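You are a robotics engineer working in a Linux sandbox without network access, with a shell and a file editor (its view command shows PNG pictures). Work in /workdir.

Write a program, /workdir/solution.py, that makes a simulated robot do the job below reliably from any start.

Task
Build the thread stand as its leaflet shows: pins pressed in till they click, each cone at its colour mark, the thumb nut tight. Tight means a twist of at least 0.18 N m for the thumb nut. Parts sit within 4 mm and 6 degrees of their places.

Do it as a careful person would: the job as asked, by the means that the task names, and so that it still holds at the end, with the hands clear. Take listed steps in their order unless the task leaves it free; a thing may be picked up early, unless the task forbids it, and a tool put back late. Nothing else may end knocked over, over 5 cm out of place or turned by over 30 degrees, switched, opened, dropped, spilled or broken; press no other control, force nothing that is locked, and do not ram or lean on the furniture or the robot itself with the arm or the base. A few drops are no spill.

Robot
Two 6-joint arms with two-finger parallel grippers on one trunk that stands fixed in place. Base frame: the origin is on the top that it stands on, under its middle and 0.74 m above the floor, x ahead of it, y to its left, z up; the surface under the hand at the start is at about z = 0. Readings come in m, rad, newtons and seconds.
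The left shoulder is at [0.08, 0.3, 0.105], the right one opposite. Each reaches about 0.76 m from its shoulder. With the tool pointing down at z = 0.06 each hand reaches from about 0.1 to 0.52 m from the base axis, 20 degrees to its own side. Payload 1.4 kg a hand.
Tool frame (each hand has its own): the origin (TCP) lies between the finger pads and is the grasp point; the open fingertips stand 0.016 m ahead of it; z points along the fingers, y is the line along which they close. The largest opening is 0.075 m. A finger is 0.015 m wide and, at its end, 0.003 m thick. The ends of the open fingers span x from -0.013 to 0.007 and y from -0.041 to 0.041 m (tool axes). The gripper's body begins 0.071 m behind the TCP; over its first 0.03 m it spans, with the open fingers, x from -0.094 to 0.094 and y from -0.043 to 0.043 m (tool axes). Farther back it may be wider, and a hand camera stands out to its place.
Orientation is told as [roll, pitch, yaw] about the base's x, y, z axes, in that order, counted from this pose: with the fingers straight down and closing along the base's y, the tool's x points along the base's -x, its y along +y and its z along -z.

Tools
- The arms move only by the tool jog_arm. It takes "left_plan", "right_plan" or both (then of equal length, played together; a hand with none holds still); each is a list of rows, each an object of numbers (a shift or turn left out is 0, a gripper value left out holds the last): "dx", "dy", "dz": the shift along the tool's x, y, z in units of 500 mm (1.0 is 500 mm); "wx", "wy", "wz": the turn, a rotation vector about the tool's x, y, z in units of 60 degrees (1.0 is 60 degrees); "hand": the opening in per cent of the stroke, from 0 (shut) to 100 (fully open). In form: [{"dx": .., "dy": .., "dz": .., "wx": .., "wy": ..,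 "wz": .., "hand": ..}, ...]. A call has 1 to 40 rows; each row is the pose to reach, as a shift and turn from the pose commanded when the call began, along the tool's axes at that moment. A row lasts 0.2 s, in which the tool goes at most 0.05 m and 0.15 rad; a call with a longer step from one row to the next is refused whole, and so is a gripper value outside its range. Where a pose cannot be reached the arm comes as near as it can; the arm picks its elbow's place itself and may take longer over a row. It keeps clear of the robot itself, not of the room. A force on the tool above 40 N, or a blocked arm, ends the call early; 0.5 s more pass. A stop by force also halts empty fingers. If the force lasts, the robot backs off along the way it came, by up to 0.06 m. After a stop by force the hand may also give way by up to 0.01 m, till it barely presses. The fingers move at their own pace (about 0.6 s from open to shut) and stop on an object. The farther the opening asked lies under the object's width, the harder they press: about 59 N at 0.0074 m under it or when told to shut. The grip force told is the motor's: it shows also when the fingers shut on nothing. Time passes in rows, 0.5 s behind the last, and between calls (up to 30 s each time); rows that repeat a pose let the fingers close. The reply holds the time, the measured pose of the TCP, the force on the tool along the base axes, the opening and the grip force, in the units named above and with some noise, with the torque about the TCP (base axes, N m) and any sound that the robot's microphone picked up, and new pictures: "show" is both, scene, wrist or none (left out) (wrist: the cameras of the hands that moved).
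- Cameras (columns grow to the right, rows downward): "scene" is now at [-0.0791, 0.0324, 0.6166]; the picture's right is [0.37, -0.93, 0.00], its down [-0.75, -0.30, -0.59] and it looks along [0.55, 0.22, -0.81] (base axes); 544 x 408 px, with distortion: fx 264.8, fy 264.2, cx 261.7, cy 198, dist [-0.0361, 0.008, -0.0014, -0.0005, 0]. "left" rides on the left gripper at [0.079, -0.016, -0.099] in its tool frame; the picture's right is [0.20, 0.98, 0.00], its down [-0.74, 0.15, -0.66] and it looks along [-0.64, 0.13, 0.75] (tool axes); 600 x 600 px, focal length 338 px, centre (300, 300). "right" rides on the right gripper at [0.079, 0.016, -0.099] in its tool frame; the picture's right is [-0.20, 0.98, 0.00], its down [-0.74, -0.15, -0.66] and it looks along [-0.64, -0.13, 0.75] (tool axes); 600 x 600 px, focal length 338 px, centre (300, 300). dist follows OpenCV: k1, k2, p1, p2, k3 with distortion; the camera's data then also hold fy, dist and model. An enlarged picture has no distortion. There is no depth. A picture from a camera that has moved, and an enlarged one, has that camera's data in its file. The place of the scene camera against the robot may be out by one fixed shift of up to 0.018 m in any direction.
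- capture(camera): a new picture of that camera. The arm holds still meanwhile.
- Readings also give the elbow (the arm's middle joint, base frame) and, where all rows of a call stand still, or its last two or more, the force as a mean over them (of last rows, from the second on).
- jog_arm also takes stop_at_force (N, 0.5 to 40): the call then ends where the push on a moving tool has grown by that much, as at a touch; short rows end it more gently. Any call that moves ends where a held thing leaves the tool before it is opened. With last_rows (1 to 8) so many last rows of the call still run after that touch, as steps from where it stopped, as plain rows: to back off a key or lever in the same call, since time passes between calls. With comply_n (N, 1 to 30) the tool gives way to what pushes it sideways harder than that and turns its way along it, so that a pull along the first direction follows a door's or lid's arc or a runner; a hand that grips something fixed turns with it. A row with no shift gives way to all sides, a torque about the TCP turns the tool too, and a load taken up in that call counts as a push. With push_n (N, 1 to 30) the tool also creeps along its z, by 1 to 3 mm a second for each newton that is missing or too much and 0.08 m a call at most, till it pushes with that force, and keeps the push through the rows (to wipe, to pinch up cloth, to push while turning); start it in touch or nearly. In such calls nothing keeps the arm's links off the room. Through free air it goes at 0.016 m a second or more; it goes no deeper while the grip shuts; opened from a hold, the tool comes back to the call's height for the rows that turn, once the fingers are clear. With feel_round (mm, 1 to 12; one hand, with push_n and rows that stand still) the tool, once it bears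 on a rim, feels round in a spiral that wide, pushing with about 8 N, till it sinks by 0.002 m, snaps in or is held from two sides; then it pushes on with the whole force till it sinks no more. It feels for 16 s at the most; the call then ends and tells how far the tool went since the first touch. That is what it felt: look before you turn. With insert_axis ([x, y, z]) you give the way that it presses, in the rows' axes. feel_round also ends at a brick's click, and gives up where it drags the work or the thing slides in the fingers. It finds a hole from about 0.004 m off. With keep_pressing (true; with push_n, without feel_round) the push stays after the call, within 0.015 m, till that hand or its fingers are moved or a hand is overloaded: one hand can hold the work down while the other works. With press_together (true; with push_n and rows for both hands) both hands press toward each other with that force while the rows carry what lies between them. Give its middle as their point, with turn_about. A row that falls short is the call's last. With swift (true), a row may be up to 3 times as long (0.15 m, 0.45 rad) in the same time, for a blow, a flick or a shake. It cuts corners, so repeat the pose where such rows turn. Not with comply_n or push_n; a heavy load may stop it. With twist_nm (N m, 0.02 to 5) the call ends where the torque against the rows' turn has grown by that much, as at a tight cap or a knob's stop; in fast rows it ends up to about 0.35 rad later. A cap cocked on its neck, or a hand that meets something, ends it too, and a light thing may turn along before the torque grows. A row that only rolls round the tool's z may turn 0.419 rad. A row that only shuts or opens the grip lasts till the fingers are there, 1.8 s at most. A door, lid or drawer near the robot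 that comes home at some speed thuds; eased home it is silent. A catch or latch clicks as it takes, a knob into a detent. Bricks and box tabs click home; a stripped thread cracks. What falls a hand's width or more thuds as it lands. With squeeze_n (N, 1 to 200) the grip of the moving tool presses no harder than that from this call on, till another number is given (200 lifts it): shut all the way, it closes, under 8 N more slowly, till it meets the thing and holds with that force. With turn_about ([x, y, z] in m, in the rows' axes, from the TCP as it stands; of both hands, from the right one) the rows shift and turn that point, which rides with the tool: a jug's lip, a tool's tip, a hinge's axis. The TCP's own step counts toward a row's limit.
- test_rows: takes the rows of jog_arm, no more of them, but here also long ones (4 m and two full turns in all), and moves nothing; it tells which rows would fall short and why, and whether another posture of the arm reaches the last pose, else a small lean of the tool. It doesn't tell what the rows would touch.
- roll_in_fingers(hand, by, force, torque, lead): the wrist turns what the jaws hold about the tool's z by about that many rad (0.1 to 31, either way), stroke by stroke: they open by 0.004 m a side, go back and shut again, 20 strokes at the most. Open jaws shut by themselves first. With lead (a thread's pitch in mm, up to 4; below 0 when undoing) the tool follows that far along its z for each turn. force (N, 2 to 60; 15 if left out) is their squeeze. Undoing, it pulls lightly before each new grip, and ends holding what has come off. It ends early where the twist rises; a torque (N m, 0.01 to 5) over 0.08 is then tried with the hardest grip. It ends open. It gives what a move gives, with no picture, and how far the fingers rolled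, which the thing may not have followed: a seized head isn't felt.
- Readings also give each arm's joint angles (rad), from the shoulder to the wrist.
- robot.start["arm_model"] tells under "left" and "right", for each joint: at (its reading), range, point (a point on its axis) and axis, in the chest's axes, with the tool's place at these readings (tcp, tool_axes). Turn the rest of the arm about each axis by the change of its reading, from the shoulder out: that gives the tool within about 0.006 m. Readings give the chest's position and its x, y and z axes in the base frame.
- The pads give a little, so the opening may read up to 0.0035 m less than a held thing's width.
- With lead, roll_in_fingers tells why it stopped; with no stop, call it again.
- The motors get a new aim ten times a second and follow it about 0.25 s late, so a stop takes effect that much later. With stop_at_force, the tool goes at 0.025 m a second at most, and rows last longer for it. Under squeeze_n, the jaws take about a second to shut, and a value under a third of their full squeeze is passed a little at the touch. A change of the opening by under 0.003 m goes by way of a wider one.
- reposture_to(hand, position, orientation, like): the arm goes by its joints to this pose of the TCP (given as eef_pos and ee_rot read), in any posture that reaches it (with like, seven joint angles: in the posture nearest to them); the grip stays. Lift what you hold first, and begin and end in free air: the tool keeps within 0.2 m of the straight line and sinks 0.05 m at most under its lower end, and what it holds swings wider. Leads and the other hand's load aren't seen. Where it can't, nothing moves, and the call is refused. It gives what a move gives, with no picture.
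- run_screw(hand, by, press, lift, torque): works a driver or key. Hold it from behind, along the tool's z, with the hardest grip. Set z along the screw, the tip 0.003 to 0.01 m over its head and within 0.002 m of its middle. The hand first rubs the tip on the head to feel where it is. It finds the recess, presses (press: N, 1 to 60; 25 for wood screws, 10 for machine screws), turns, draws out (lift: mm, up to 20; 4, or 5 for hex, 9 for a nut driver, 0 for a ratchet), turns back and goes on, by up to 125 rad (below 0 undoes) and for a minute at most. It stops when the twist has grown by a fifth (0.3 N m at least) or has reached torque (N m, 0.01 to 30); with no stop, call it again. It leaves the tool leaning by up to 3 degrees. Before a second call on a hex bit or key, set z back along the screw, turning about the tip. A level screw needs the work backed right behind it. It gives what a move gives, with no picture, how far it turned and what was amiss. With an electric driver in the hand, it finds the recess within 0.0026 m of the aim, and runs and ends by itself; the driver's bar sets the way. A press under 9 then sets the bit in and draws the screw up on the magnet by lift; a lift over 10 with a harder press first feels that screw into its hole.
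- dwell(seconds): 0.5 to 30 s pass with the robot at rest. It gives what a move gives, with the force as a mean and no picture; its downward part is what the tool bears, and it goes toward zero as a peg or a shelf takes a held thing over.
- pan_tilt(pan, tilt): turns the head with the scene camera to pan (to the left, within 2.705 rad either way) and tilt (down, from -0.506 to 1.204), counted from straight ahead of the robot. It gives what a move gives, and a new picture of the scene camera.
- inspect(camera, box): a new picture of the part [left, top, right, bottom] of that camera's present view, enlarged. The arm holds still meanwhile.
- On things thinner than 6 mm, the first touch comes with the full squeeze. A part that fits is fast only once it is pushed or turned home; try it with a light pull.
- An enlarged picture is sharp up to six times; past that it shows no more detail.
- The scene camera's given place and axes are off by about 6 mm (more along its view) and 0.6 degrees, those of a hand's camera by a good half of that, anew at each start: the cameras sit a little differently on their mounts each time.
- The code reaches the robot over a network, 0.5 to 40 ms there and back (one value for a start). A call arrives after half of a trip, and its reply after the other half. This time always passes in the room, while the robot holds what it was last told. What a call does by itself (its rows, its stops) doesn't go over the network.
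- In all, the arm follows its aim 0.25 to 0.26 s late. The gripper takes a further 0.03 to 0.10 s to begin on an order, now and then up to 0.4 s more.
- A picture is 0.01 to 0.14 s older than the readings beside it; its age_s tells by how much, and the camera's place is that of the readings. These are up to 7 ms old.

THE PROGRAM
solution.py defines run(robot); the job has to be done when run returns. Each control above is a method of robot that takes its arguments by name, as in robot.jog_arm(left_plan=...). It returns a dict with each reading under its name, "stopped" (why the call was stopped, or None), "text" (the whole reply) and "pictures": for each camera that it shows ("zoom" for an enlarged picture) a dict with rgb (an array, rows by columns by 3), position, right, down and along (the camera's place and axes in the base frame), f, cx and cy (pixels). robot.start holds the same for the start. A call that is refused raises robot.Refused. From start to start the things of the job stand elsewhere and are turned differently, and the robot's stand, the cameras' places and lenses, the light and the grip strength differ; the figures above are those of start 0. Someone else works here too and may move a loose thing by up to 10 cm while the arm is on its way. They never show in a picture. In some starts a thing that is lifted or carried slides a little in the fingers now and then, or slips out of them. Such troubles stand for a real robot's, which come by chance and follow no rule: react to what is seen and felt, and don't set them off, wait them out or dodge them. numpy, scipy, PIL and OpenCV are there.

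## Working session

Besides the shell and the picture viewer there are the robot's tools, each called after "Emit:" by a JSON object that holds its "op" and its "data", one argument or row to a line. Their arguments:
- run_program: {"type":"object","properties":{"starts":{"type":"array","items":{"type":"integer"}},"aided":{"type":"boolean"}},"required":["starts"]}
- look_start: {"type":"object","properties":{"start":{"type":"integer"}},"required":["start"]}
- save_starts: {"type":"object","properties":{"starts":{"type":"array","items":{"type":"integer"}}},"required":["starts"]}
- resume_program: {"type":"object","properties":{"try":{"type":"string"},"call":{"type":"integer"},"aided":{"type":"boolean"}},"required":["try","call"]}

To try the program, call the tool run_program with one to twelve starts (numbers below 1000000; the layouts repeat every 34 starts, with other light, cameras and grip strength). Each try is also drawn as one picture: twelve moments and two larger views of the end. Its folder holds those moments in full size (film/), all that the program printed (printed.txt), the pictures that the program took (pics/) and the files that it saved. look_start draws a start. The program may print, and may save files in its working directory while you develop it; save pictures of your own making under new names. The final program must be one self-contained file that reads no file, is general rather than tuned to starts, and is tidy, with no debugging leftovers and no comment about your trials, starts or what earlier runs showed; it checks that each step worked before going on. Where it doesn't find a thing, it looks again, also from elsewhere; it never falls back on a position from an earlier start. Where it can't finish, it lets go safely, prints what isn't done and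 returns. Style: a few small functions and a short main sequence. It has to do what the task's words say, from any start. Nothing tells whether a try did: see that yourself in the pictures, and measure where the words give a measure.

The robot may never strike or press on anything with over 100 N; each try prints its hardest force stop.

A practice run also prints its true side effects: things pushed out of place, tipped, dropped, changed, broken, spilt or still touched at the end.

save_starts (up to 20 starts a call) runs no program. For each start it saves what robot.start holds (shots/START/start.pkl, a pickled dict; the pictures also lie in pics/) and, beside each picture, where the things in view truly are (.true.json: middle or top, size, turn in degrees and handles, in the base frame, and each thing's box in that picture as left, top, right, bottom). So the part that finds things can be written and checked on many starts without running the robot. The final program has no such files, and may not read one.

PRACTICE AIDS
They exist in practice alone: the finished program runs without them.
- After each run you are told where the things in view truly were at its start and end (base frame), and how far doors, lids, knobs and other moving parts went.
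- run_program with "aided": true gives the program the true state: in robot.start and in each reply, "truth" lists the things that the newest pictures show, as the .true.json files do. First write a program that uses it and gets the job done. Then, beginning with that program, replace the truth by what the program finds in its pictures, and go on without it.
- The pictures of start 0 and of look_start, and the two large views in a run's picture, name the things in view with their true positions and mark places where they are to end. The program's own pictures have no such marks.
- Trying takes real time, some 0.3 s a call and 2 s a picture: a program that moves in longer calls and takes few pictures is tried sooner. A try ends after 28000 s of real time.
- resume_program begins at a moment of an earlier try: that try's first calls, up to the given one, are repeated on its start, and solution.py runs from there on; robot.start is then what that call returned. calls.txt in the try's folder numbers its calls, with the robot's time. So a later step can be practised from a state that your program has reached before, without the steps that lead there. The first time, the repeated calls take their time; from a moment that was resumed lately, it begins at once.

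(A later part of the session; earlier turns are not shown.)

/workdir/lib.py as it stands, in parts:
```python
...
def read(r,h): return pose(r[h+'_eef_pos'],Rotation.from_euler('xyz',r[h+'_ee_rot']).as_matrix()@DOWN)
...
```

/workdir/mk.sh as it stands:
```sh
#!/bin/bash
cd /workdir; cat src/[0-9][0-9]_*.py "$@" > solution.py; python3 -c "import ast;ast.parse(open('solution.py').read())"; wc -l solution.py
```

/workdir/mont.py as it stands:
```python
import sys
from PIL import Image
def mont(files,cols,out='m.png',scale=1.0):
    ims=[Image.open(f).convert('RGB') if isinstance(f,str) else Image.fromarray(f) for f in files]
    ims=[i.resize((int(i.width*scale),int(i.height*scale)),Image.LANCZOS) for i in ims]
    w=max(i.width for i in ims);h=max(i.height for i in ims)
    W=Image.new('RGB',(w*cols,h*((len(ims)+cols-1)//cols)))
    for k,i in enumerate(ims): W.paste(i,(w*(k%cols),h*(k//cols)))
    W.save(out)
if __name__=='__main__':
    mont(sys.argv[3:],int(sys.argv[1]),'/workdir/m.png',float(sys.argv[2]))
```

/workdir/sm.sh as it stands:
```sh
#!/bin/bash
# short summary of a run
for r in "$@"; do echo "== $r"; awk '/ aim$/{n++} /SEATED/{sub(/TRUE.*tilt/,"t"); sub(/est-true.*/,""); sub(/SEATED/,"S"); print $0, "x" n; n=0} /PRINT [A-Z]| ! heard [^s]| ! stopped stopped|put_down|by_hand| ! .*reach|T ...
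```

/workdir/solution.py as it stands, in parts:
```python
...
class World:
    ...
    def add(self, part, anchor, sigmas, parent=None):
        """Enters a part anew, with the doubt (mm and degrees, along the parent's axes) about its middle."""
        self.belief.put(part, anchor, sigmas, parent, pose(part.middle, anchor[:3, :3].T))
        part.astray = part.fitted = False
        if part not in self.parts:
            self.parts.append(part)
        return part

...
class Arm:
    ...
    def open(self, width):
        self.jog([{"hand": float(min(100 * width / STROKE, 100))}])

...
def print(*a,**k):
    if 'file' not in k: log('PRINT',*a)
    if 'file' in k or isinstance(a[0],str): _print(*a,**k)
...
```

```bash
cd /workdir && cat src/70_fitting.py src/80_main.py
```

```text
# ---------------------------------------------------------------- fitting parts

# The leaflet's steps: what carries each part, and the heights (mm) on that at which the part first meets it,
# is surely on its way, is let go, and comes to rest.
STEPS = {"pin": ("base", 18, 15.5, 7, 7), "dish": ("pin", 96, 90.5, 12, 12), "holder": ("pin", 96, 90.5, 33, 16),
         "cone": ("pin", 96, 90.5, 16, 16), "mast": ("base", 35, 28, 7, 7), "bar": ("mast", 225, 209, 205, 205),
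         "nut": ("mast", 225, 222, 219, 219)}
HOVER = 0.028


class Seat:
    """The place of one part on the stand."""

    def __init__(self, world, kind, support, x=0.0, colour=None):
        self.world, self.support, self.name = world, support, Part(kind, colour).name
        heights = np.array(STEPS[kind][1:]) * MM
        self.local, self.visited = pose((x, 0, heights[-1])), False
        self.depth, self.started_at, self.let_go_at = heights[:-1] - heights[-1]

    def at(self, height=0.0):
        return self.world.where(self.support) @ self.local @ pose(height * UP)

    def offset(self, part):
        return (inv(self.at()) @ self.world.where(part))[:3, 3]

    def holds(self, part):
        T = inv(self.at()) @ self.world.where(part)
        turned = abs(wrap(heading(T[:3, 0]), np.pi)) if part.kind in SPINS else 0
        return norm(point(T, part.middle) - part.middle) < 0.004 and tilt(T) < 5 * DEG and turned < 7 * DEG

    @property
    def filled(self):
        return any(part.fitted and part.name == self.name and norm(self.offset(part)) < 0.02 for part in self.world.parts)

    def ways(self, part, hand, among=None):
        """For each grip: the cost of fitting a part with it, and the tool's pose when it lets go."""
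        return ways_to_hold(self.world, part, hand, self.at(self.let_go_at), LEAVING_GAP, self.depth - self.let_go_at + 0.02,
                            self.at(self.depth)[:3, 3], among)


class Fitting:
    """Takes a held part to its seat."""

    def __init__(self, world, part, seat):
        self.world, self.part, self.seat, self.arm = world, part, seat, use(world, part.parent)
        costs, tools = seat.ways(part, self.arm.hand)
        if not np.isfinite(costs[0]):
            raise Failed(f"the {part.name} can't be fitted as it is held")
        self.turned = pose(R=(inv(seat.at()) @ tools[0] @ world.belief.own(part))[:3, :3])
        self.aside, self.cameras, seat.visited = np.zeros(6), [self.arm.hand, "scene"], True

    def tool_at(self, height):
        return self.seat.at(height) @ nudge(self.aside) @ self.turned @ inv(self.world.belief.own(self.part))

    @property
    def height(self):
        return self.seat.offset(self.part)[2]

    def look(self):
        """Measures the part and its seat together."""
        check_hold(self.world, self.arm, self.part)
        place = self.seat.at(self.seat.depth)[:3, 3]
        shares = [sight(self.world, camera, self.part, self.seat.support, place, 0.075) for camera in self.cameras]
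        on_base = [each[self.world.base] for each in shares if each[self.world.base] is not None]
        if len(on_base) > 1 and max(on_base) < 0.4:
            raise lost(self.world, self.world.base)
        if max(each[self.part] or 0 for each in shares) < 0.45:
            self.part.astray = True
            raise Failed(f"the {self.part.name} has shifted in the fingers")

    def unsettle(self):
        """The pins and the mast have some play, so they may lean another way after a touch."""
        if self.seat.support.fitted:
            self.world.belief.fade(self.seat.support, 1, 0.5 * straying(self.world, self.seat.support))

    def push(self, force):
        self.arm.push(self.tool_at(self.height - 0.001), -force * UP, self.world.belief.own(self.part)[:3, 3])

    def hover(self):
        heights = self.seat.depth + np.linspace(HOVER, 0.016, 5)
        q = self.world.belief.motors(self.arm.hand, np.array([self.tool_at(height) for height in heights]))
        self.arm.travel(self.arm.motors(self.tool_at(heights[np.minimum(leeway(q), 0.04).argmax()])))
        if self.part.size > 0.1:
            sight(self.world, "scene", self.part, self.seat.support)
        self.look()

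    def call_helper(self):
        """Lets the free hand's camera look on."""
        helper, place = OTHER[self.arm.hand], self.seat.at(self.seat.depth + 0.008)[:3, 3]
        if helper not in self.cameras and watch(self.world, helper, place, self.part, self.seat.support):
            self.cameras.append(helper)
            self.look()

    def aim(self):
        """Lines the part up just over its seat, then comes down the same way, and deeper."""
        arm, depth = self.arm, self.seat.depth
        for _ in range(3):
            arm.approach(self.tool_at(depth + 0.019), self.tool_at(depth + 0.008))
            self.look()
            miss = arm.miss(self.tool_at(depth + 0.008), self.world.belief.own(self.part)[:3, 3])
            if norm(miss * [1, 1, 0.5]) < 0.0025:
                break
        arm.approach(self.tool_at(depth + 0.014), self.tool_at(self.seat.started_at - 0.0035), learn=False)

    def feel(self):
        """Pushes lightly if the part isn't on its way yet. One that has to go in square is twisted to and fro."""
        for twist in (0, 3, -3) if self.part.kind in SPINS else (0,):
            before = np.inf
            while self.seat.started_at - 0.0015 < self.height < before - 0.002:
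                before, self.aside[5] = self.height, twist * DEG
                self.push(3)

    def enter(self):
        """Gets the part started on its seat; after a miss it tries a little to one side or another."""
        missed_by = np.zeros(2)
        for misses, aside in enumerate(np.vstack([np.zeros((3, 3)), 0.0012 * ring(4), 0.0024 * ring(6)])):
            if misses == (0 if self.part.kind == "mast" else 2):
                self.call_helper()
            self.aside = np.pad(aside[:2] - 0.0007 * missed_by / max(norm(missed_by), 0.001), (0, 4))
            self.aim()
            self.feel()
            self.look()
            missed_by = self.seat.offset(self.part)[:2]
            if norm(self.seat.offset(self.part)) < self.seat.started_at and norm(missed_by) < 0.006:
                self.aside[:2] = 0
                return
            self.arm.slide(shifted(self.arm.tool, (self.seat.depth + 0.018 - self.height) * UP), 0.1, learn=False)
            self.world.belief.fade(self.part, 1, 0.1 * straying(self.world, self.part))
            self.unsettle()
        raise Failed(f"the {self.part.name} doesn't go on")

    def lower(self):
        """Takes the part down as far as it goes, and a pin on till it clicks."""
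        self.arm.heard = ""
        self.arm.slide(self.tool_at(self.seat.let_go_at - 0.001), 0.12, learn=False)
        for force in {"pin": (7, 12, 16, 20), "mast": (4, 8, 12)}.get(self.part.kind, (2, 4)):
            if "snap" in self.arm.heard if self.part.kind == "pin" else self.height < self.seat.let_go_at + 0.002:
                return
            self.push(force)
        if self.part.kind == "pin" and "snap" not in self.arm.heard:
            raise Failed("the pin doesn't click")
        if self.height > max(self.seat.let_go_at + 0.006, self.seat.started_at - 0.015):
            raise Failed(f"the {self.part.name} doesn't go down")

    def let_go(self):
        """Leaves the part and checks that it sits in its place, if need be from two sides. A pin's click has told that."""
        world, part, seat, hand = self.world, self.part, self.seat, self.arm.hand
        world.add(part, seat.local @ self.turned, [1, 1, 0.2 if part.kind == "pin" else 3, 1.5, 1.5, 2], seat.support)
        part.fitted = part.kind == "pin"
        self.arm.withdraw(LEAVING_GAP)
        self.unsettle()
        found = seen(world, hand, part)
        if not (part.fitted or found and seat.holds(part)):
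            watch(world, hand, world.middle(part), part, seat.support)
            shares = [sight(world, camera, part, radius=0.13)[part] or 0 for camera in (hand, "scene")]
            if max(shares) < 0.5 and not found:
                raise lost(world, part)
            if not seat.holds(part):
                raise Failed(f"the {part.name} doesn't sit in its place")
        part.fitted = True


def fit(world, part, seat):
    fitting = Fitting(world, part, seat)
    fitting.hover()
    fitting.enter()
    fitting.lower()
    fitting.let_go()


# ---------------------------------------------------------------- tightening the nut

PITCH, NUT_HOME, TIGHT = 0.001, 0.213, 0.22


def ways_to_turn(world, nut, hand):
    """For each grip on the nut: the angle of the longest clockwise stroke, and the tool's pose where it begins."""
    turned, solids = world.where(nut) @ spins(nut, 36)[::-1], world.solids(hand, nut)
    home = shifted(turned, (NUT_HOME - nut.anchor[2, 3]) * UP)
    for grip in GRIPS["nut"]:
        costs = sum(hold_costs(world, nut, hand, T @ grip.pose, grip, TAKING_GAP, 0.005, solids) for T in (turned, home))
        counts = np.isfinite(np.cumsum([np.roll(costs, -k)[:16] for k in range(36)], axis=1)).sum(1)
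        yield (counts.max() - 1) * 10 * DEG, turned[counts.argmax()] @ grip.pose, hand


def swing(arm, axis, held, angle, **options):
    """Takes the tool, whose pose in the frame of an axis is held, round that to an angle. Gives the twist it meets."""
    tools = axis @ spin(np.linspace(six(arm.tool @ inv(axis @ held))[5], angle, 12)) @ held
    try:
        arm.follow((arm.world.belief.motors(arm.hand, tools), 0.85), learn=False, **options)
    except Stopped as stop:
        if "torque" not in str(stop):
            raise
        return np.inf
    return arm.twist


def tighten(world):
    """Runs the nut down till two strokes in a row meet a twist that is well over that of a stroke with open fingers."""
    nut, width, hard_strokes = world.all("nut")[0], GRIPS["nut"][0].width, 0
    sweep, tool, hand = max((way for hand in SIDE for way in ways_to_turn(world, nut, hand)), key=lambda way: way[0])
    arm, held = use(world, hand), inv(world.where(nut)) @ tool
    world.belief.doubt(nut, [0.5, 0.5, 2, 0, 0, 0])
    if sweep < 20 * DEG or not reach_for(world, arm, nut, tool, width + TAKING_GAP):
        raise Failed("found no way to turn the nut")
    idle = swing(arm, world.where(nut), held, -sweep)
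    for stroke in range(int(9 * 2 * np.pi / sweep)):
        swing(arm, world.where(nut), held, 0)
        arm.shut(45)
        if abs(arm.width - width) > 0.005:
            arm.withdraw(width + LEAVING_GAP - arm.width)
            raise Failed("the fingers missed the nut")
        twist = swing(arm, world.where(nut), held, -sweep, force=-2 * UP * (stroke < 3), twist_nm=TIGHT + 0.15)
        hard_strokes = hard_strokes + 1 if twist > idle + TIGHT else 0
        nut.anchor[2, 3] = max(nut.anchor[2, 3] - PITCH * sweep / (2 * np.pi), NUT_HOME)
        if hard_strokes == 2:
            arm.withdraw(LEAVING_GAP)
            world.belief.doubt(nut, [0, 0, 2, 0, 0, 0])
            if seen(world, hand, nut) and world.belief.own(nut)[2, 3] > NUT_HOME + 0.003:
                raise Failed("the nut sticks above the bar")
            return
        arm.open(width + 0.02)
    raise Failed("the nut doesn't get tight")


def square_up(world):
    """The nut drags the bar and the mast round within their play. Turns them back till the bar runs along the base."""
    bar = world.all("bar")[0]
    for _ in range(3):
        park(world)
        for part in (bar.parent, bar):
            world.belief.doubt(part, [0, 0, 0, 0.5, 0.5, 2.5])
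        sight(world, "scene", bar)
        skew = wrap(heading((inv(world.where(world.base)) @ world.where(bar))[:3, 0]), np.pi)
        if abs(skew) < 3.5 * DEG:
            return
        ways = [(*way, hand) for hand in SIDE
                for way in zip(*ways_to_hold(world, bar, hand, world.where(bar), TAKING_GAP, 0, among=BAR_ENDS), BAR_ENDS)]
        cost, tool, grip, hand = min(ways, key=lambda way: way[0])
        if np.isfinite(cost) and reach_for(world, world.arms[hand], bar, tool, grip.width + TAKING_GAP):
            arm, T = world.arms[hand], world.where(bar)
            arm.shut(12)
            arm.slide(T @ spin(-0.8 * skew) @ inv(T) @ arm.tool, 0.05, learn=False)
            arm.withdraw(LEAVING_GAP)
    raise Failed("the bar stays askew")


# ---------------------------------------------------------------- the job

ANY_GRIP = {hand: np.zeros(1) for hand in SIDE}


def get_ready(world):
    """Parks the arms, finds everything, and lets both hands take their bearings."""
    for hand, arm in world.arms.items():
        world.measure_fingers(world.view(hand, world.pictures[hand]))
        arm.relax()
        raised = pose(arm.tool[:3, 3] + 0.05 * UP, turn(1, -0.2) @ arm.tool[:3, :3])
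        arm.follow(([world.belief.motors(hand, raised), TUCKED, PARKED[hand]], 0.8), learn=False)
    overview(world)
    for slab in (world.all("base") + world.all("rack") + world.all("board"))[:1]:
        for hand, side in SIDE.items():
            use(world, hand).travel(TUCKED + [heading(world.middle(slab) - shoulder(hand)) - 0.4 * side, 0, 0, 0, 0, 0])
            take_bearings(world, hand)
    search(world)
    if world.base not in world.parts:
        raise Failed("the base is nowhere to be seen")


def read_marks(world):
    """Notes the colour of the mark beside each of the base's holes, as the head's camera or else a hand's shows it."""
    base, tints = world.base, np.zeros((len(THREAD), len(HOLES)))
    patch = np.mgrid[-0.016:0.017:0.004, -0.007:0.008:0.002, 0:1].reshape(3, -1).T
    for camera in ("scene", *SIDE):
        park(world)
        if camera in SIDE:
            watch(world, camera, point(world.where(base), (0, MARK_Y, SOCKET_TOP)))
        view = world.look(camera, world.middle(base), 0.18)
        if (world.measure(view, base, straying(world, base)) or 0) > 0.5:
            marks = carry(world.where(base), np.vstack([patch + (x, MARK_Y, BASE_TOP) for x in HOLES]))
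            hue, saturation, _ = view.colours(view.pixels(carry(inv(world.belief.camera(view)), marks))).T
            alike = [abs(wrap(hue - PAINT[colour][0], 360)) < 25 for colour in THREAD]
            tints = np.maximum(tints, (alike * saturation * world.in_sight(view, base)(marks)).reshape(*tints.shape, -1).mean(2))
            holes, colours = linear_sum_assignment(tints.T, maximize=True)
            if np.sort(tints[colours, holes])[1] > 0.1:
                world.colours = [list(THREAD)[k] for k in colours]
                return
    world.lose(base)
    raise Failed("the colour marks can't be read")


def seats_for(world, kind):
    """The seats of a step, those first that lie farthest from the arm that is nearest to its parts."""
    supports = [part for part in world.all(STEPS[kind][0]) if part.fitted or part is world.base]
    supports.sort(key=lambda support: world.belief.own(support)[0, 3])
    colours = world.colours if kind == "cone" else [None] * len(supports)
    seats = [Seat(world, kind, support, x, colour) for support, colour in zip(supports, colours)
             for x in (HOLES if kind == "pin" else [0])]
    hand = nearest_hand(sum(map(world.middle, world.all(kind)), np.zeros(3)))
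    return sorted(seats, key=lambda seat: -norm(seat.at()[:3, 3] - shoulder(hand)))


def change_grip(world, taking, wanted):
    """Brings one of some parts a step nearer to a wanted grip; taking has the costs for each part and hand."""
    for part, hand in sorted(taking, key=lambda key: taking[key].min()):
        means = (by_hand, by_table) if part.kind in ("pin", "mast", "bar") and wanted is not ANY_GRIP else (by_table, by_hand)
        if np.isfinite(taking[part, hand]).any() and any(way(world, part, hand, wanted) for way in means):
            return
    hand = nearest_hand(world.middle(part))
    if part.parent is None and watch(world, use(world, hand).hand, world.middle(part), part) and not seen(world, hand, part):
        raise lost(world, part)
    raise Failed(f"found no way to bring the {part.name}")


def advance(world, seat):
    """Does the next thing toward filling a seat: clears the base, changes the grip on a part, or fits one."""
    loose = [part for part in world.parts if part.kind in GRIPS and not part.fitted]
    for part in loose:
        if part.parent not in SIDE and any(part.name == each.name != "pin" and each.holds(part) for each in world.seats):
            part.fitted = True
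            return
    first = [part for part in loose if part.parent in SIDE] or [part for part in loose if ground(world, world.middle(part)) == BASE_TOP]
    parts = first[:1] or [part for part in loose if part.name == seat.name]
    if not parts:
        raise Failed(f"no {seat.name} is to be seen")
    taking = {(part, hand): ways_to_take(world, part, hand)[0] for part in parts for hand in SIDE}
    if parts[0].name != seat.name or parts[0].astray:
        return change_grip(world, taking, ANY_GRIP)
    fitting = {hand: seat.ways(parts[0], hand)[0] for hand in SIDE}
    part, hand = min(taking, key=lambda key: (taking[key] + fitting[key[1]]).min())
    if not np.isfinite(taking[part, hand] + fitting[hand]).any():
        detours = world.random.uniform(40, 43, len(GRIPS[part.kind])) if world.troubles > 1 else np.inf
        return change_grip(world, taking, {hand: np.minimum(seat.ways(part, hand, GRIPS[part.kind])[0], detours) for hand in SIDE})
    take(world, hand, part, fitting[hand])
    fit(world, part, seat)


def get_clear(world):
    """Frees the hands from what they were at: a held part rises, and empty fingers open and draw back."""
    for arm in world.arms.values():
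        with suppress(Failed):
            if arm.load:
                check_hold(world, arm, arm.load)
                if lift_of(world, arm.load) > LIFT or world.where(arm.load)[2, 3] < LIFT:
                    arm.slide(shifted(arm.tool, lift_of(world, arm.load) * UP), 0.12, learn=False)
        with suppress(Failed):
            if not arm.load and clearance(world, arm.hand, arm.q[None], world.solids(arm.hand))[0] < 0.008:
                arm.withdraw(LEAVING_GAP)


def attempt(world, name, action, *details):
    """Does an action and tells whether it worked. If not, it gets the hands clear and looks for what is lost."""
    try:
        action(world, *details)
        world.troubles = 0
        return True
    except (Failed, world.robot.Refused) as trouble:
        print(f"Trouble with the {name}: {trouble}.")
    world.troubles += 1
    for arm in world.arms.values():
        arm.mishaps.append(arm.q)
    get_clear(world)
    with suppress(Failed):
        search(world)
    return False


def insist(world, name, action):
    if not any(attempt(world, name, action) for _ in range(4)):
        raise Failed(f"the trouble with the {name} lasts")


def fill(world, seats):
    """Fills some seats. One that gives trouble again and again waits for the others."""
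    for _ in range(9 + 4 * len(seats)):
        seats = [seat for seat in seats if not seat.filled]
        if not seats:
            return
        if not attempt(world, seats[0].name, advance, seats[0]) and world.troubles % 3 == 0:
            seats.append(seats.pop(0))
    raise Failed(f"the {seats[0].name} could not be fitted")


def screw_down(world):
    """Tightens the nut, which is first put on again if it has come off."""
    fill(world, world.seats)
    tighten(world)


def stand_back(world):
    """Puts down what the hands still hold, and parks them."""
    for arm in world.arms.values():
        with suppress(Failed):
            if arm.load:
                by_table(world, arm.load, arm.hand, ANY_GRIP)
    with suppress(Failed):
        park(world)


def run(robot):
    world, last_steps = World(robot), ["tightening the nut", "squaring the bar"]
    try:
        get_ready(world)
        insist(world, "colour marks", read_marks)
        for kind in STEPS:
            world.seats += seats_for(world, kind)
            fill(world, world.seats)
        for name, action in (("nut", screw_down), ("bar", square_up)):
            insist(world, name, action)
            del last_steps[0]
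        print("The thread stand is built.")
    except (Failed, robot.Refused) as trouble:
        undone = [f"fitting the {part.name}" for kind in STEPS for part in world.kit if part.kind == kind and not part.fitted]
        print(f"Giving up, as {trouble}. Not done: {', '.join(undone + last_steps)}.")
    stand_back(world)
```

```bash
cd /workdir && for r in runs/027_*; do echo "$r: $(grep -c TIGHT $r/log.txt) $(grep TIGHT $r/log.txt | tail -2 | cut -c1-160 | tr '\n' '|')"; done; ./sm.sh 027_start63 | tail -12; ls runs/027_start63 | head -20; tail -5 runs/027_start63/calls.txt | cut -c1-200
```

```text
runs/027_start58: 2 1541.2 TIGHT []|1571.5 TIGHT squared -1.3 []|
runs/027_start60: 2 1612.3 TIGHT []|1648.7 TIGHT squared -3.4 []|
runs/027_start62: 2 1449.0 TIGHT []|1477.0 TIGHT squared -2.1 []|
runs/027_start63: 2 1608.8 TIGHT []|1613.5 TIGHT squared -1.5 []|
runs/027_start64: 2 1386.7 TIGHT []|1391.2 TIGHT squared -1.2 []|
runs/027_start65: 2 1574.0 TIGHT []|1579.2 TIGHT squared -3.2 []|
runs/027_start66: 2 1673.8 TIGHT []|1677.3 TIGHT squared -2.7 []|
runs/027_start67: 2 1618.2 TIGHT []|1621.7 TIGHT squared 2.0 []|
runs/027_start71: 2 1629.7 TIGHT []|1633.7 TIGHT squared -2.7 []|
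runs/027_start72: 2 1497.0 TIGHT []|1501.3 TIGHT squared -3.3 []|
runs/027_start84: 2 1685.9 TIGHT []|1717.9 TIGHT squared -0.8 []|
runs/027_start87: 2 1417.0 TIGHT []|1421.0 TIGHT squared 0.9 []|
 928.3 put_down left green cone
1009.0 S green cone [-2.2 1.5 -0.6] x1
1057.0 S yellow cone [-1. 2. -1.2] x1
1145.7 S mast [-0.1 0.2 -0.5] x2
1195.9 S bar [-0.4 0.4 0. ] x1
1232.4 S nut [ 0.5 -0.2 -0.5] x1
1577.4  nut: the fingers missed the nut.
1599.2 ! stopped stopped in row 4 (right hand): the torque grew by the amount asked
1604.3 ! stopped stopped in row 4 (right hand): the torque grew by the amount asked
1608.8 TIGHT []
1613.5 TIGHT squared -1.5 []
1613.5 PRINT The thread stand is built.
calls.txt
film
film.png
fits.pkl
log.txt
ov
pics
printed.txt
solution.py
862 1608.8 s jog_arm
863 1608.8 s inspect
864 1609.1 s inspect
865 1613.5 s jog_arm
866 1613.5 s inspect
```

```bash
cd /workdir && cat dev/trace.py | head -120; cat dev/top.py
```

```text
# ---- development tracing (not part of the final program)
import pickle,time,os,traceback
np.set_printoptions(precision=1,suppress=True,linewidth=250)
LOG=open('log.txt','w');MD=np.repeat([MM,DEG],3);os.makedirs('ov',exist_ok=True)
FITS=open('fits.pkl','wb')
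ST=dict(clock=0,n=0,truth={},reply=None)
def log(*a): print('%6.1f'%ST['clock'],*a,file=LOG,flush=True)
_note=World.note
def note(s,r):
    ST['clock']=r['clock'];ST['reply']=r
    for k in r:
        if not k.startswith(('left_','right_')) and 'allow a turn' not in k and k not in('clock','text','pictures','truth','chest position','chest axes','head pan, tilt','arm_model') and r[k]: log('  !',k,r[k])
    if r['clock']>2800: raise RuntimeError('too long')
    return _note(s,r)
World.note=note
def overlay(W,v,p,c,rows=None):
    if not hasattr(v,'ov'): v.ov=(255*(np.arange(256)/255)**.75).astype('u1')[v.rgb]
    P=W.belief.where(p,v.joints);T=inv(W.belief.camera(v))@P;rows=p.edges(inv(T)[:3,3]);rows=rows[W.in_sight(v,p)(carry(P,rows[:,:3]))]
    for u in v.pixels(carry(T,rows[:,:3])): cv2.circle(v.ov,(int((u[0]-.5)*16),int((u[1]-.5)*16)),10,c,-1,cv2.LINE_AA,4)
    cv2.imwrite('ov/%03d.jpg'%v.id,v.ov[...,::-1],[1,92]);return len(rows)
_measure=World.measure
def measure(s,v,p,*a,**k):
    rel=lambda:inv(s.belief.camera(v))@s.belief.where(p,v.joints)@pose(p.middle)
    T0=rel();sh=_measure(s,v,p,*a,**k)
    if sh is not None or not ST.get('quiet'):
        n=overlay(s,v,p,(0,255,0) if (sh or 0)>=.5 else (255,0,0));log(f'  see#{v.id} {v.name} {p.name} share {sh or 0:.2f} of {n} d',six(inv(T0)@rel())/MD)
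    if sh and sh>.4: pickle.dump((v.id,v.name,v.f,v.centre,p.kind,p.colour,rel()@pose(-p.middle),sh),FITS);FITS.flush()
    return sh
World.measure=measure
def traced_call(owner,name):
    f=owner[name] if isinstance(owner,dict) else getattr(owner,name)
    def g(*a,**k):
        log(name,*[x.name if isinstance(x,Part) else x.hand if isinstance(x,Arm) else x for x in a if isinstance(x,(Part,Arm,str))])
        try: return f(*a,**k)
        except Failed as e: log(' FAIL in',name,e);raise
    if isinstance(owner,dict): owner[name]=g
    else: setattr(owner,name,g)
_slide=Arm.slide
def slide(s,T,*a,**k):
    m=s.miss(T);_slide(s,T,*a,**k);log('  slide',m/MM,'miss',s.miss(T)/MM,'lead',(s.command-s.q)*1e3,'F',np.array(ST['reply'][s.hand+'_ft_force']),'w %.1f'%(s.width*1e3))
Arm.slide=slide
_push=Arm.push
def push(s,T,F,*a,**k):
    _push(s,T,F,*a,**k);r=ST['reply'];w=np.r_[r[s.hand+'_ft_force'],r[s.hand+'_ft_torque']]
    log('  push',F,'miss',s.miss(T)/MM,'lead',(s.command-s.q)*1e3,'F',w[:3],'tau*10',jacobian(s.hand,s.q).T@w*10)
Arm.push=push
_shut=Arm.shut
def shut(s,f): _shut(s,f);log('  shut w %.1f'%(s.width*1e3),ST['reply'][s.hand+'_finger_force'])
Arm.shut=shut
traced_call(Arm,'travel')
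for n in 'take reach_for grasp fit by_hand by_table put_down find get_ready read_marks advance get_clear tighten search fill watch square_up'.split():
    if n in globals(): traced_call(globals(),n)
_vi=View.__init__
def vi(s,name,picture,*a,**k): _vi(s,name,picture,*a,**k);s.picture=picture
View.__init__=vi

for n in 'hover aim enter lower let_go'.split(): traced_call(Fitting,n)
_app=Arm.approach
def approach(s,st,T,*a,**k):
    _app(s,st,T,*a,**k);log('  approach miss',s.miss(T)/MM,'lead',(s.command-s.q)*1e3)
Arm.approach=approach
_look=Fitting.look
def look(s,*c): _look(s,*c);log('  offset',s.seat.offset(s.part)/MM,'rot',six(inv(s.seat.at()@s.turned)@s.world.where(s.part))[3:]/DEG,true_of(s.world,s.part if s.part.kind!='nut' else s.seat.support))
Fitting.look=look
_fpush=Fitting.push
def fpush(s,f): _fpush(s,f);log('  height %.1f'%(s.height/MM))
Fitting.push=fpush
TN={'dish':'cone dish','holder':'cone holder','pin':'spool pin','mast':'steel mast','bar':'thread guide bar','nut':'thumb nut','base':'thread stand base'}
def true_of(W,p):
    c=[t for t in ST['truth'] if (p.colour or '') in t['name'] and p.kind in t['name'].split()[-1]]
    if not c: return ''
    m=point(W.where(p),{'pin':(0,0,.048),'dish':(0,0,.0065),'holder':(0,0,.02),'cone':(0,0,.055),'mast':(0,0,.1125),'bar':(0,0,.004),'nut':(0,0,.0075),'base':(0,-.008,.0175)}[p.kind])
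    t=min(c,key=lambda t:norm(m-t['centre']));return 'TRUE %s tilt %s yaw %s est-true %s'%(np.array(t['centre'])/MM,t.get('tilt'),t.get('yaw'),(m-t['centre'])/MM)
class Spy:
    def __init__(s,r): s.r=r;s.start=r.start;s.Refused=r.Refused;s.n=0
    def __getattr__(s,k):
        def f(**a):
            r=getattr(s.r,k)(**a);s.n+=1;ST['clock']=r.get('clock',ST['clock'])
            if r.get('truth'): ST['truth']=[t for t in (r['truth'] if isinstance(r['truth'],list) else r['truth'].get('things',[])) if 'centre' in t]
            return r
        return f
_lg=Fitting.let_go
def let_go(s):
    try: _lg(s)
    finally:
        if s.part in s.world.parts: log('  SEATED',s.part.name,s.seat.offset(s.part)/MM,true_of(s.world,s.part))
Fitting.let_go=let_go
_confirm=confirm
def confirm(W,v,p,l):
    r=_confirm(W,v,p,l)
    if r and p.kind in TN or r and p.colour: log('  FOUND',p.name,W.middle(p)/MM,'tilt %.0f'%(tilt(W.where(p))/DEG),true_of(W,p))
    return r
_print=print
def print(*a,**k):
    if 'file' not in k: log('PRINT',*a)
    if 'file' in k or isinstance(a[0],str): _print(*a,**k)
_run=run
def run(robot):
    try: _run(Spy(robot))
    except RuntimeError as e: _print(e)
    except Exception: _print(traceback.format_exc()[-1200:])
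    _print('clock %.0f'%ST['clock'])
_gc=get_clear
def get_clear(W):
    ST['troubles']=ST.get('troubles',0)+1
    if ST['troubles']>ST.get('most',14): raise RuntimeError('enough')
    _gc(W)
_wl=World.look
def wlook(W,*a,**k):
    v=_wl(W,*a,**k);ST['n']+=1;v.id=ST['n'];B=W.belief;ix=lambda p:W.kit.index(p) if isinstance(p,Part) else p
    cv2.imwrite('ov/%03d_raw.jpg'%v.id,v.rgb[...,::-1],[1,97,cv2.IMWRITE_JPEG_SAMPLING_FACTOR,cv2.IMWRITE_JPEG_SAMPLING_FACTOR_444]);bare=lambda P:{k:(x if k!='rgb' else x.shape) for k,x in P.items()}
    L=np.linalg.cholesky(B.P+1e-13*np.eye(len(B.P)))
    pickle.dump(dict(name=v.name,pic=bare(v.picture),pics={k:bare(x) for k,x in W.pictures.items()},joints=W.joints,widths=W.widths,mounts=W.mounts,x=B.x,L=L[np.tril_indices(len(L))].astype('f4'),slots={ix(k):x for k,x in B.slots.items()},last=B.last_seen_from,
        parts=[ix(p) for p in W.parts],kit=[(ix(p.parent),p.anchor,p.astray,p.fitted) for p in W.kit]),open('ov/%03d.pkl'%v.id,'wb'))
    return v
World.look=wlook

def tops(): return [(t['name'][-4:],t['yaw'],t['tilt']) for t in ST['truth'] if t['name'][-4:] in(' bar','mast','base',' nut')]
_sw=swing
def swing(arm,ax,h,an,**k):
    r=_sw(arm,ax,h,an,**k)
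    if an: log('  swing %.0f %.2f'%(an/DEG,r),tops(),'w %.1f'%(arm.width/MM))
    return r
_sq=square_up
def square_up(W):
    log('TIGHT',tops())
    try: _sq(W)
    finally: log('TIGHT squared %.1f'%(wrap(heading((inv(W.where(W.base))@W.where(W.all('bar')[0]))[:3,0]),np.pi)/DEG),tops())
```

```bash
cd /workdir && awk '$1>1230' runs/027_start63/log.txt | grep -v "see#" | grep -E "swing|shut|FAIL|stopped|tighten|reach_for|heard" | cut -c1-110 | awk '{printf "%s | ", $0; if (NR%3==0) print ""}' | sed 's/  */ /g' | tail -60
```

```text
1232.4 tighten | 1237.1 reach_for right nut | 1263.2 swing -90 0.17 [] w 51.6 | 
1268.1 shut w 26.4 43.9 | 1273.2 swing -90 0.16 [] w 26.4 | 1279.5 shut w 26.4 44.4 | 
1285.2 swing -90 0.12 [] w 26.4 | 1291.5 shut w 26.4 44.9 | 1296.5 swing -90 0.17 [] w 26.4 | 
1302.6 shut w 26.4 43.9 | 1307.1 swing -90 0.17 [] w 26.4 | 1313.1 shut w 26.4 45.2 | 
1318.4 swing -90 0.21 [] w 26.4 | 1324.5 shut w 26.4 44.6 | 1330.3 swing -90 0.18 [] w 26.4 | 
1336.5 shut w 26.4 43.9 | 1341.4 swing -90 0.18 [] w 26.4 | 1348.1 shut w 26.4 45.2 | 
1353.4 swing -90 0.16 [] w 26.4 | 1359.6 shut w 26.4 44.4 | 1365.0 swing -90 0.20 [] w 26.4 | 
1371.1 shut w 26.4 44.2 | 1376.0 swing -90 0.19 [] w 26.4 | 1382.0 shut w 26.4 45.2 | 
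1387.7 swing -90 0.17 [] w 26.4 | 1393.8 shut w 26.4 44.0 | 1398.8 swing -90 0.16 [] w 26.4 | 
1405.0 shut w 26.4 44.8 | 1410.3 swing -90 0.15 [] w 26.4 | 1416.5 shut w 26.4 44.3 | 
1421.6 swing -90 0.15 [] w 26.4 | 1427.7 shut w 26.4 45.0 | 1432.5 swing -90 0.19 [] w 26.4 | 
1438.6 shut w 26.4 45.5 | 1444.3 swing -90 0.16 [] w 26.4 | 1450.3 shut w 26.4 45.8 | 
1456.0 swing -90 0.21 [] w 26.4 | 1462.1 shut w 26.8 45.0 | 1467.5 swing -90 0.22 [] w 26.8 | 
1473.6 shut w 26.8 45.5 | 1478.1 swing -90 0.19 [] w 26.8 | 1484.1 shut w 27.2 44.9 | 
1489.8 swing -90 0.20 [] w 27.2 | 1495.9 shut w 27.2 45.0 | 1501.2 swing -90 0.19 [] w 27.2 | 
1507.4 shut w 27.2 45.7 | 1511.5 swing -90 0.15 [] w 27.2 | 1517.7 shut w 27.2 44.2 | 
1521.8 swing -90 0.18 [] w 26.8 | 1527.9 shut w 26.8 45.5 | 1532.8 swing -90 0.16 [] w 26.8 | 
1539.0 shut w 26.4 44.6 | 1543.9 swing -90 0.30 [] w 26.4 | 1550.0 shut w 26.4 44.1 | 
1555.0 swing -90 0.39 [] w 26.4 | 1561.2 shut w 26.8 45.1 | 1566.9 swing -90 0.37 [] w 26.4 | 
1573.5 shut w 0.0 28.0 | 1577.4 FAIL in tighten the fingers missed the nut | 1577.4 tighten | 
1577.4 reach_for right nut | 1593.0 swing -90 0.16 [] w 52.4 | 1598.0 shut w 26.4 42.7 | 
1599.2 ! stopped stopped in row 4 (right hand): the torque grew by the amount asked; the commanded pose is n | 1599.2 ! stopped in row 4 (right hand) the torque grew by the amount asked; the commanded pose is now the me | 1600.0 swing -90 inf [] w 26.8 | 
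1603.1 shut w 26.4 44.5 | 1604.3 ! stopped stopped in row 4 (right hand): the torque grew by the amount asked; the commanded pose is n | 1604.3 ! stopped in row 4 (right hand) the torque grew by the amount asked; the commanded pose is now the me | 
1605.0 swing -90 inf [] w 26.8 | 
```

```bash
cd /workdir && awk '$1>1230' runs/027_start63/log.txt | grep -E "see#|slide|approach" | cut -c1-150 | sed 's/  */ /g' | tail -48
```

```text
1232.4 see#290 left bar share 0.87 of 91 d [-0.2 0.2 -0. -0.1 0. 0.4]
1232.4 see#290 left nut share 0.63 of 104 d [ 0.4 0.2 -0.4 -0. -0.3 2.5]
1232.4 see#291 scene base share 1.00 of 25 d [-0. 0. -0. 0. 0. 0.]
1232.4 see#291 scene mast share 0.90 of 43 d [-0. 0.4 0. -0.2 -0. 0.1]
1232.4 see#291 scene bar share 0.95 of 115 d [ 0.1 -0. -0. 0. 0. -0.1]
1232.4 see#291 scene nut share 0.37 of 52 d [ 0. 0. -0. 0. -0. -0.]
1242.4 see#292 right base share 0.00 of 0 d [-2.4 0.5 -0.8 -0.1 0.1 0.3]
1242.4 see#292 right mast share 0.84 of 19 d [-1. 0.3 0.2 0. -0. 0.2]
1242.4 see#292 right bar share 1.00 of 27 d [ 0.1 -0.2 -0.2 -0. 0.2 -0. ]
1242.4 see#292 right nut share 0.95 of 76 d [-0.5 -0.2 0.5 -0. -0.1 0.1]
1247.6 approach miss [-1.8 -0.2 -4. ] lead [ 7.5 25.8 17.9 -32.1 -17.5 18.1]
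1247.6 see#293 right base share 0.00 of 0 d [ 0.4 0.1 -0. 0. -0. -0. ]
1247.6 see#293 right mast share 0.86 of 22 d [-0.1 1.2 0.1 -0.5 -0. 0. ]
1247.6 see#293 right bar share 1.00 of 39 d [ 0.1 -0.3 -0.6 0.1 0.1 0.1]
1247.6 see#293 right nut share 0.81 of 90 d [ 0.8 -1.3 -0.4 0.2 0.2 0.1]
1250.4 slide [ -8.3 16.6 -14.1] miss [-1.1 -1.5 -8.2] lead [ 7.6 30.6 -26.4 -10.2 -17. 7.8] F [-6.3 -7.6 -1.9] w 51.6
1252.3 slide [ 14.3 -38.1 12.9] miss [ 1.7 1.6 -16.5] lead [ -7.4 -32.6 -12.6 22.4 19. -10.4] F [-2.5 0.9 -4.4] w 51.6
1252.3 see#294 right base share 0.00 of 0 d [ 0.4 0.2 0.2 0. -0.1 -0. ]
1252.3 see#294 right mast share 0.70 of 20 d [ 1.7 -0.2 0.1 0. -0.1 -0.3]
1252.3 see#294 right bar share 0.96 of 27 d [-0.1 0.2 1.8 0.2 -0. -0.1]
1252.3 see#294 right nut share 0.96 of 76 d [ 0.3 -0.2 0.1 0. 0. -0. ]
1256.6 approach miss [-0.4 1.1 0.4] lead [ 10. 30. 12.9 -28.4 -20.8 23. ]
1256.6 see#295 right base share 0.00 of 0 d [-0.8 -0.4 -0.6 -0.1 0.1 0. ]
1256.6 see#295 right mast share 0.68 of 30 d [-1.4 0.3 -0.5 -0.1 0.1 0.2]
1256.6 see#295 right bar share 1.00 of 40 d [ 0.1 0.3 -0.9 -0.1 0. -0.1]
1256.6 see#295 right nut share 0.90 of 89 d [-0. -0.2 -0.2 0.1 0. 0. ]
1259.5 slide [ -8.7 18.1 -11.1] miss [0.4 0. 0.1] lead [ 9. 30.5 -22.2 -17.5 -21.7 11.2] F [-5.3 -7.8 -2.5] w 51.6
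1579.2 see#296 right base share 0.00 of 0 d [ 0.3 0. 0.1 0. -0. -0. ]
1579.2 see#296 right mast share 1.00 of 16 d [-0.4 0.1 0. 0. -0. 0.1]
1579.2 see#296 right bar share 0.93 of 42 d [-0.1 -0.2 2. -0. -0.9 -0.3]
1579.2 see#296 right nut share 0.87 of 55 d [ 0.2 0.1 -0. -0. -0. -0. ]
1584.0 approach miss [-0.1 -0. 0.3] lead [ 9.9 25.3 18.4 -28.8 -24.4 16.3]
1584.0 see#297 right base share 0.00 of 0 d [ 0.1 -0.3 -0.4 -0.1 0. -0.1]
1584.0 see#297 right mast share 0.92 of 27 d [-1.1 3.4 -0.7 -1.8 -0.4 -0.1]
1584.0 see#297 right bar share 0.66 of 60 d [ 0.6 -2.4 -0.3 0.8 0.2 -0.1]
1584.0 see#297 right nut share 0.89 of 46 d [ 1. -1. -0.2 0.2 0.2 -0.3]
1586.7 slide [ -7.5 19.3 -10.3] miss [-0.5 -2.1 -4.5] lead [ 7.7 27.9 -22.4 -10.3 -20.5 10.3] F [-8.2 -9.2 -3.4] w 52.4
1608.8 see#298 right base share 0.00 of 0 d [ 0.3 0.1 0.1 0. -0. -0. ]
1608.8 see#298 right mast share 0.82 of 11 d [ 1.6 -0.5 -0.1 0.1 -0. -0.2]
1608.8 see#298 right bar share 0.97 of 40 d [ 0. -0.4 1.8 0.6 0.6 -0.1]
1608.8 see#298 right nut share 0.59 of 63 d [ 0.2 1. 0.5 -0.2 -0.2 0. ]
1608.8 see#299 scene base share 1.00 of 29 d [ 0. 0. -0. 0. 0. 0.]
1608.8 see#299 scene mast share 0.90 of 50 d [ 0.6 -1.3 -0. 0.7 0.3 -0.6]
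1608.8 see#299 scene bar share 0.94 of 129 d [-0.2 -0.9 -0. 0.3 0. -0.8]
1608.8 see#299 scene nut share 0.51 of 92 d [-0.3 0. -0.1 -0.1 -0.1 0. ]
1613.5 see#300 scene base share 0.99 of 80 d [-0. -0. 0. -0. 0. 0.]
1613.5 see#300 scene mast share 0.90 of 70 d [ 0.2 -0.3 -0. 0.1 0.1 0. ]
1613.5 see#300 scene bar share 0.92 of 157 d [-0.2 0.1 0. -0.1 -0.1 -0.1]
```

```bash
cd /workdir && python3 mont.py 3 0.8 runs/027_start63/ov/{295,296,297,298,299,300}.jpg
```

```text
(no output)
```

View /workdir/m.png

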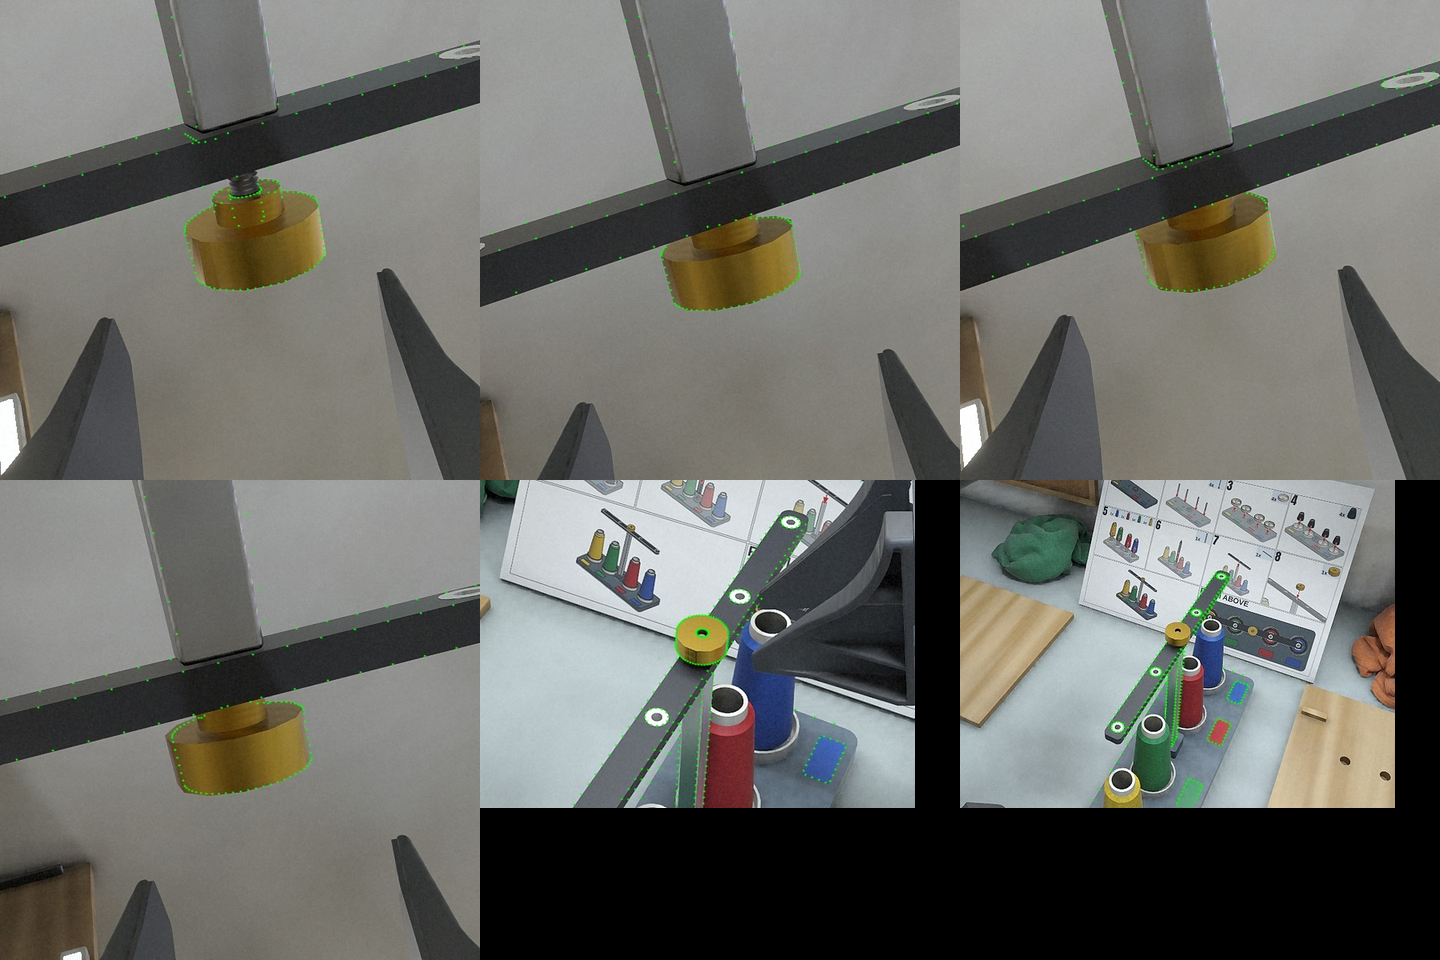

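```bash
cd /workdir && ./mk.sh && cat > unused.py <<'E'
import ast,re,collections
s=open('solution.py').read();t=ast.parse(s)
words=collections.Counter(re.findall(r'[A-Za-z_]\w*',re.sub(r'""".*?"""|#.*?\n','',s,flags=re.S)))
names=set()
for n in ast.walk(t):
    if isinstance(n,(ast.FunctionDef,ast.ClassDef)): names.add(n.name)
    elif isinstance(n,ast.Name) and isinstance(n.ctx,ast.Store): names.add(n.id)
    elif isinstance(n,ast.Attribute) and isinstance(n.ctx,ast.Store): names.add(n.attr)
    elif isinstance(n,ast.alias): names.add(n.asname or n.name)
print('once:',[n for n in names if words[n]<2])
for f in ast.walk(t):
    if isinstance(f,ast.FunctionDef):
        st={n.id for n in ast.walk(f) if isinstance(n,ast.Name) and isinstance(n.ctx,ast.Store)}|{a.arg for a in f.args.args}
        ld={n.id for n in ast.walk(f) if isinstance(n,ast.Name) and isinstance(n.ctx,ast.Load)}
        u=st-ld-{'_','self'}
        if u: print(f.name,u)
print('longest line',max(map(len,s.splitlines())),[i+1 for i,l in enumerate(s.splitlines()) if len(l)>130])
print('longest fn',sorted(((f.end_lineno-f.lineno+1,f.name) for f in ast.walk(t) if isinstance(f,ast.FunctionDef)))[-5:])
E
python3 unused.py; grep -nE "open\(|print\(|import |truth|start [0-9]|trial|debug" solution.py | cut -c1-140
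```

```text
2304 solution.py
once: ['run']
base_edges {'colour'}
rack_edges {'colour'}
board_edges {'colour'}
pin_edges {'colour'}
dish_edges {'colour'}
holder_edges {'colour'}
mast_edges {'colour'}
bar_edges {'colour'}
nut_edges {'colour'}
longest line 149 [431, 448, 1203, 1509, 1521, 1793, 1876, 2211, 2222]
longest fn [(25, 'guesses'), (26, 'tighten'), (27, 'take_in'), (33, 'fit_edges'), (38, 'route')]
6:from collections import namedtuple
7:from contextlib import suppress
8:from functools import cache, cached_property, lru_cache
10:import cv2
11:import numpy as np
12:from numpy.linalg import inv, norm
13:from scipy.optimize import linear_sum_assignment
14:from scipy.sparse.csgraph import dijkstra
15:from scipy.spatial.transform import Rotation
1180:            self.open(opening)
1182:    def open(self, width):
1191:        self.open(self.width + 0.002 + gap)
2111:        arm.open(width + 0.02)
2247:        print(f"Trouble with the {name}: {trouble}.")
2300:        print("The thread stand is built.")
2303:        print(f"Giving up, as {trouble}. Not done: {', '.join(undone + last_steps)}.")
```

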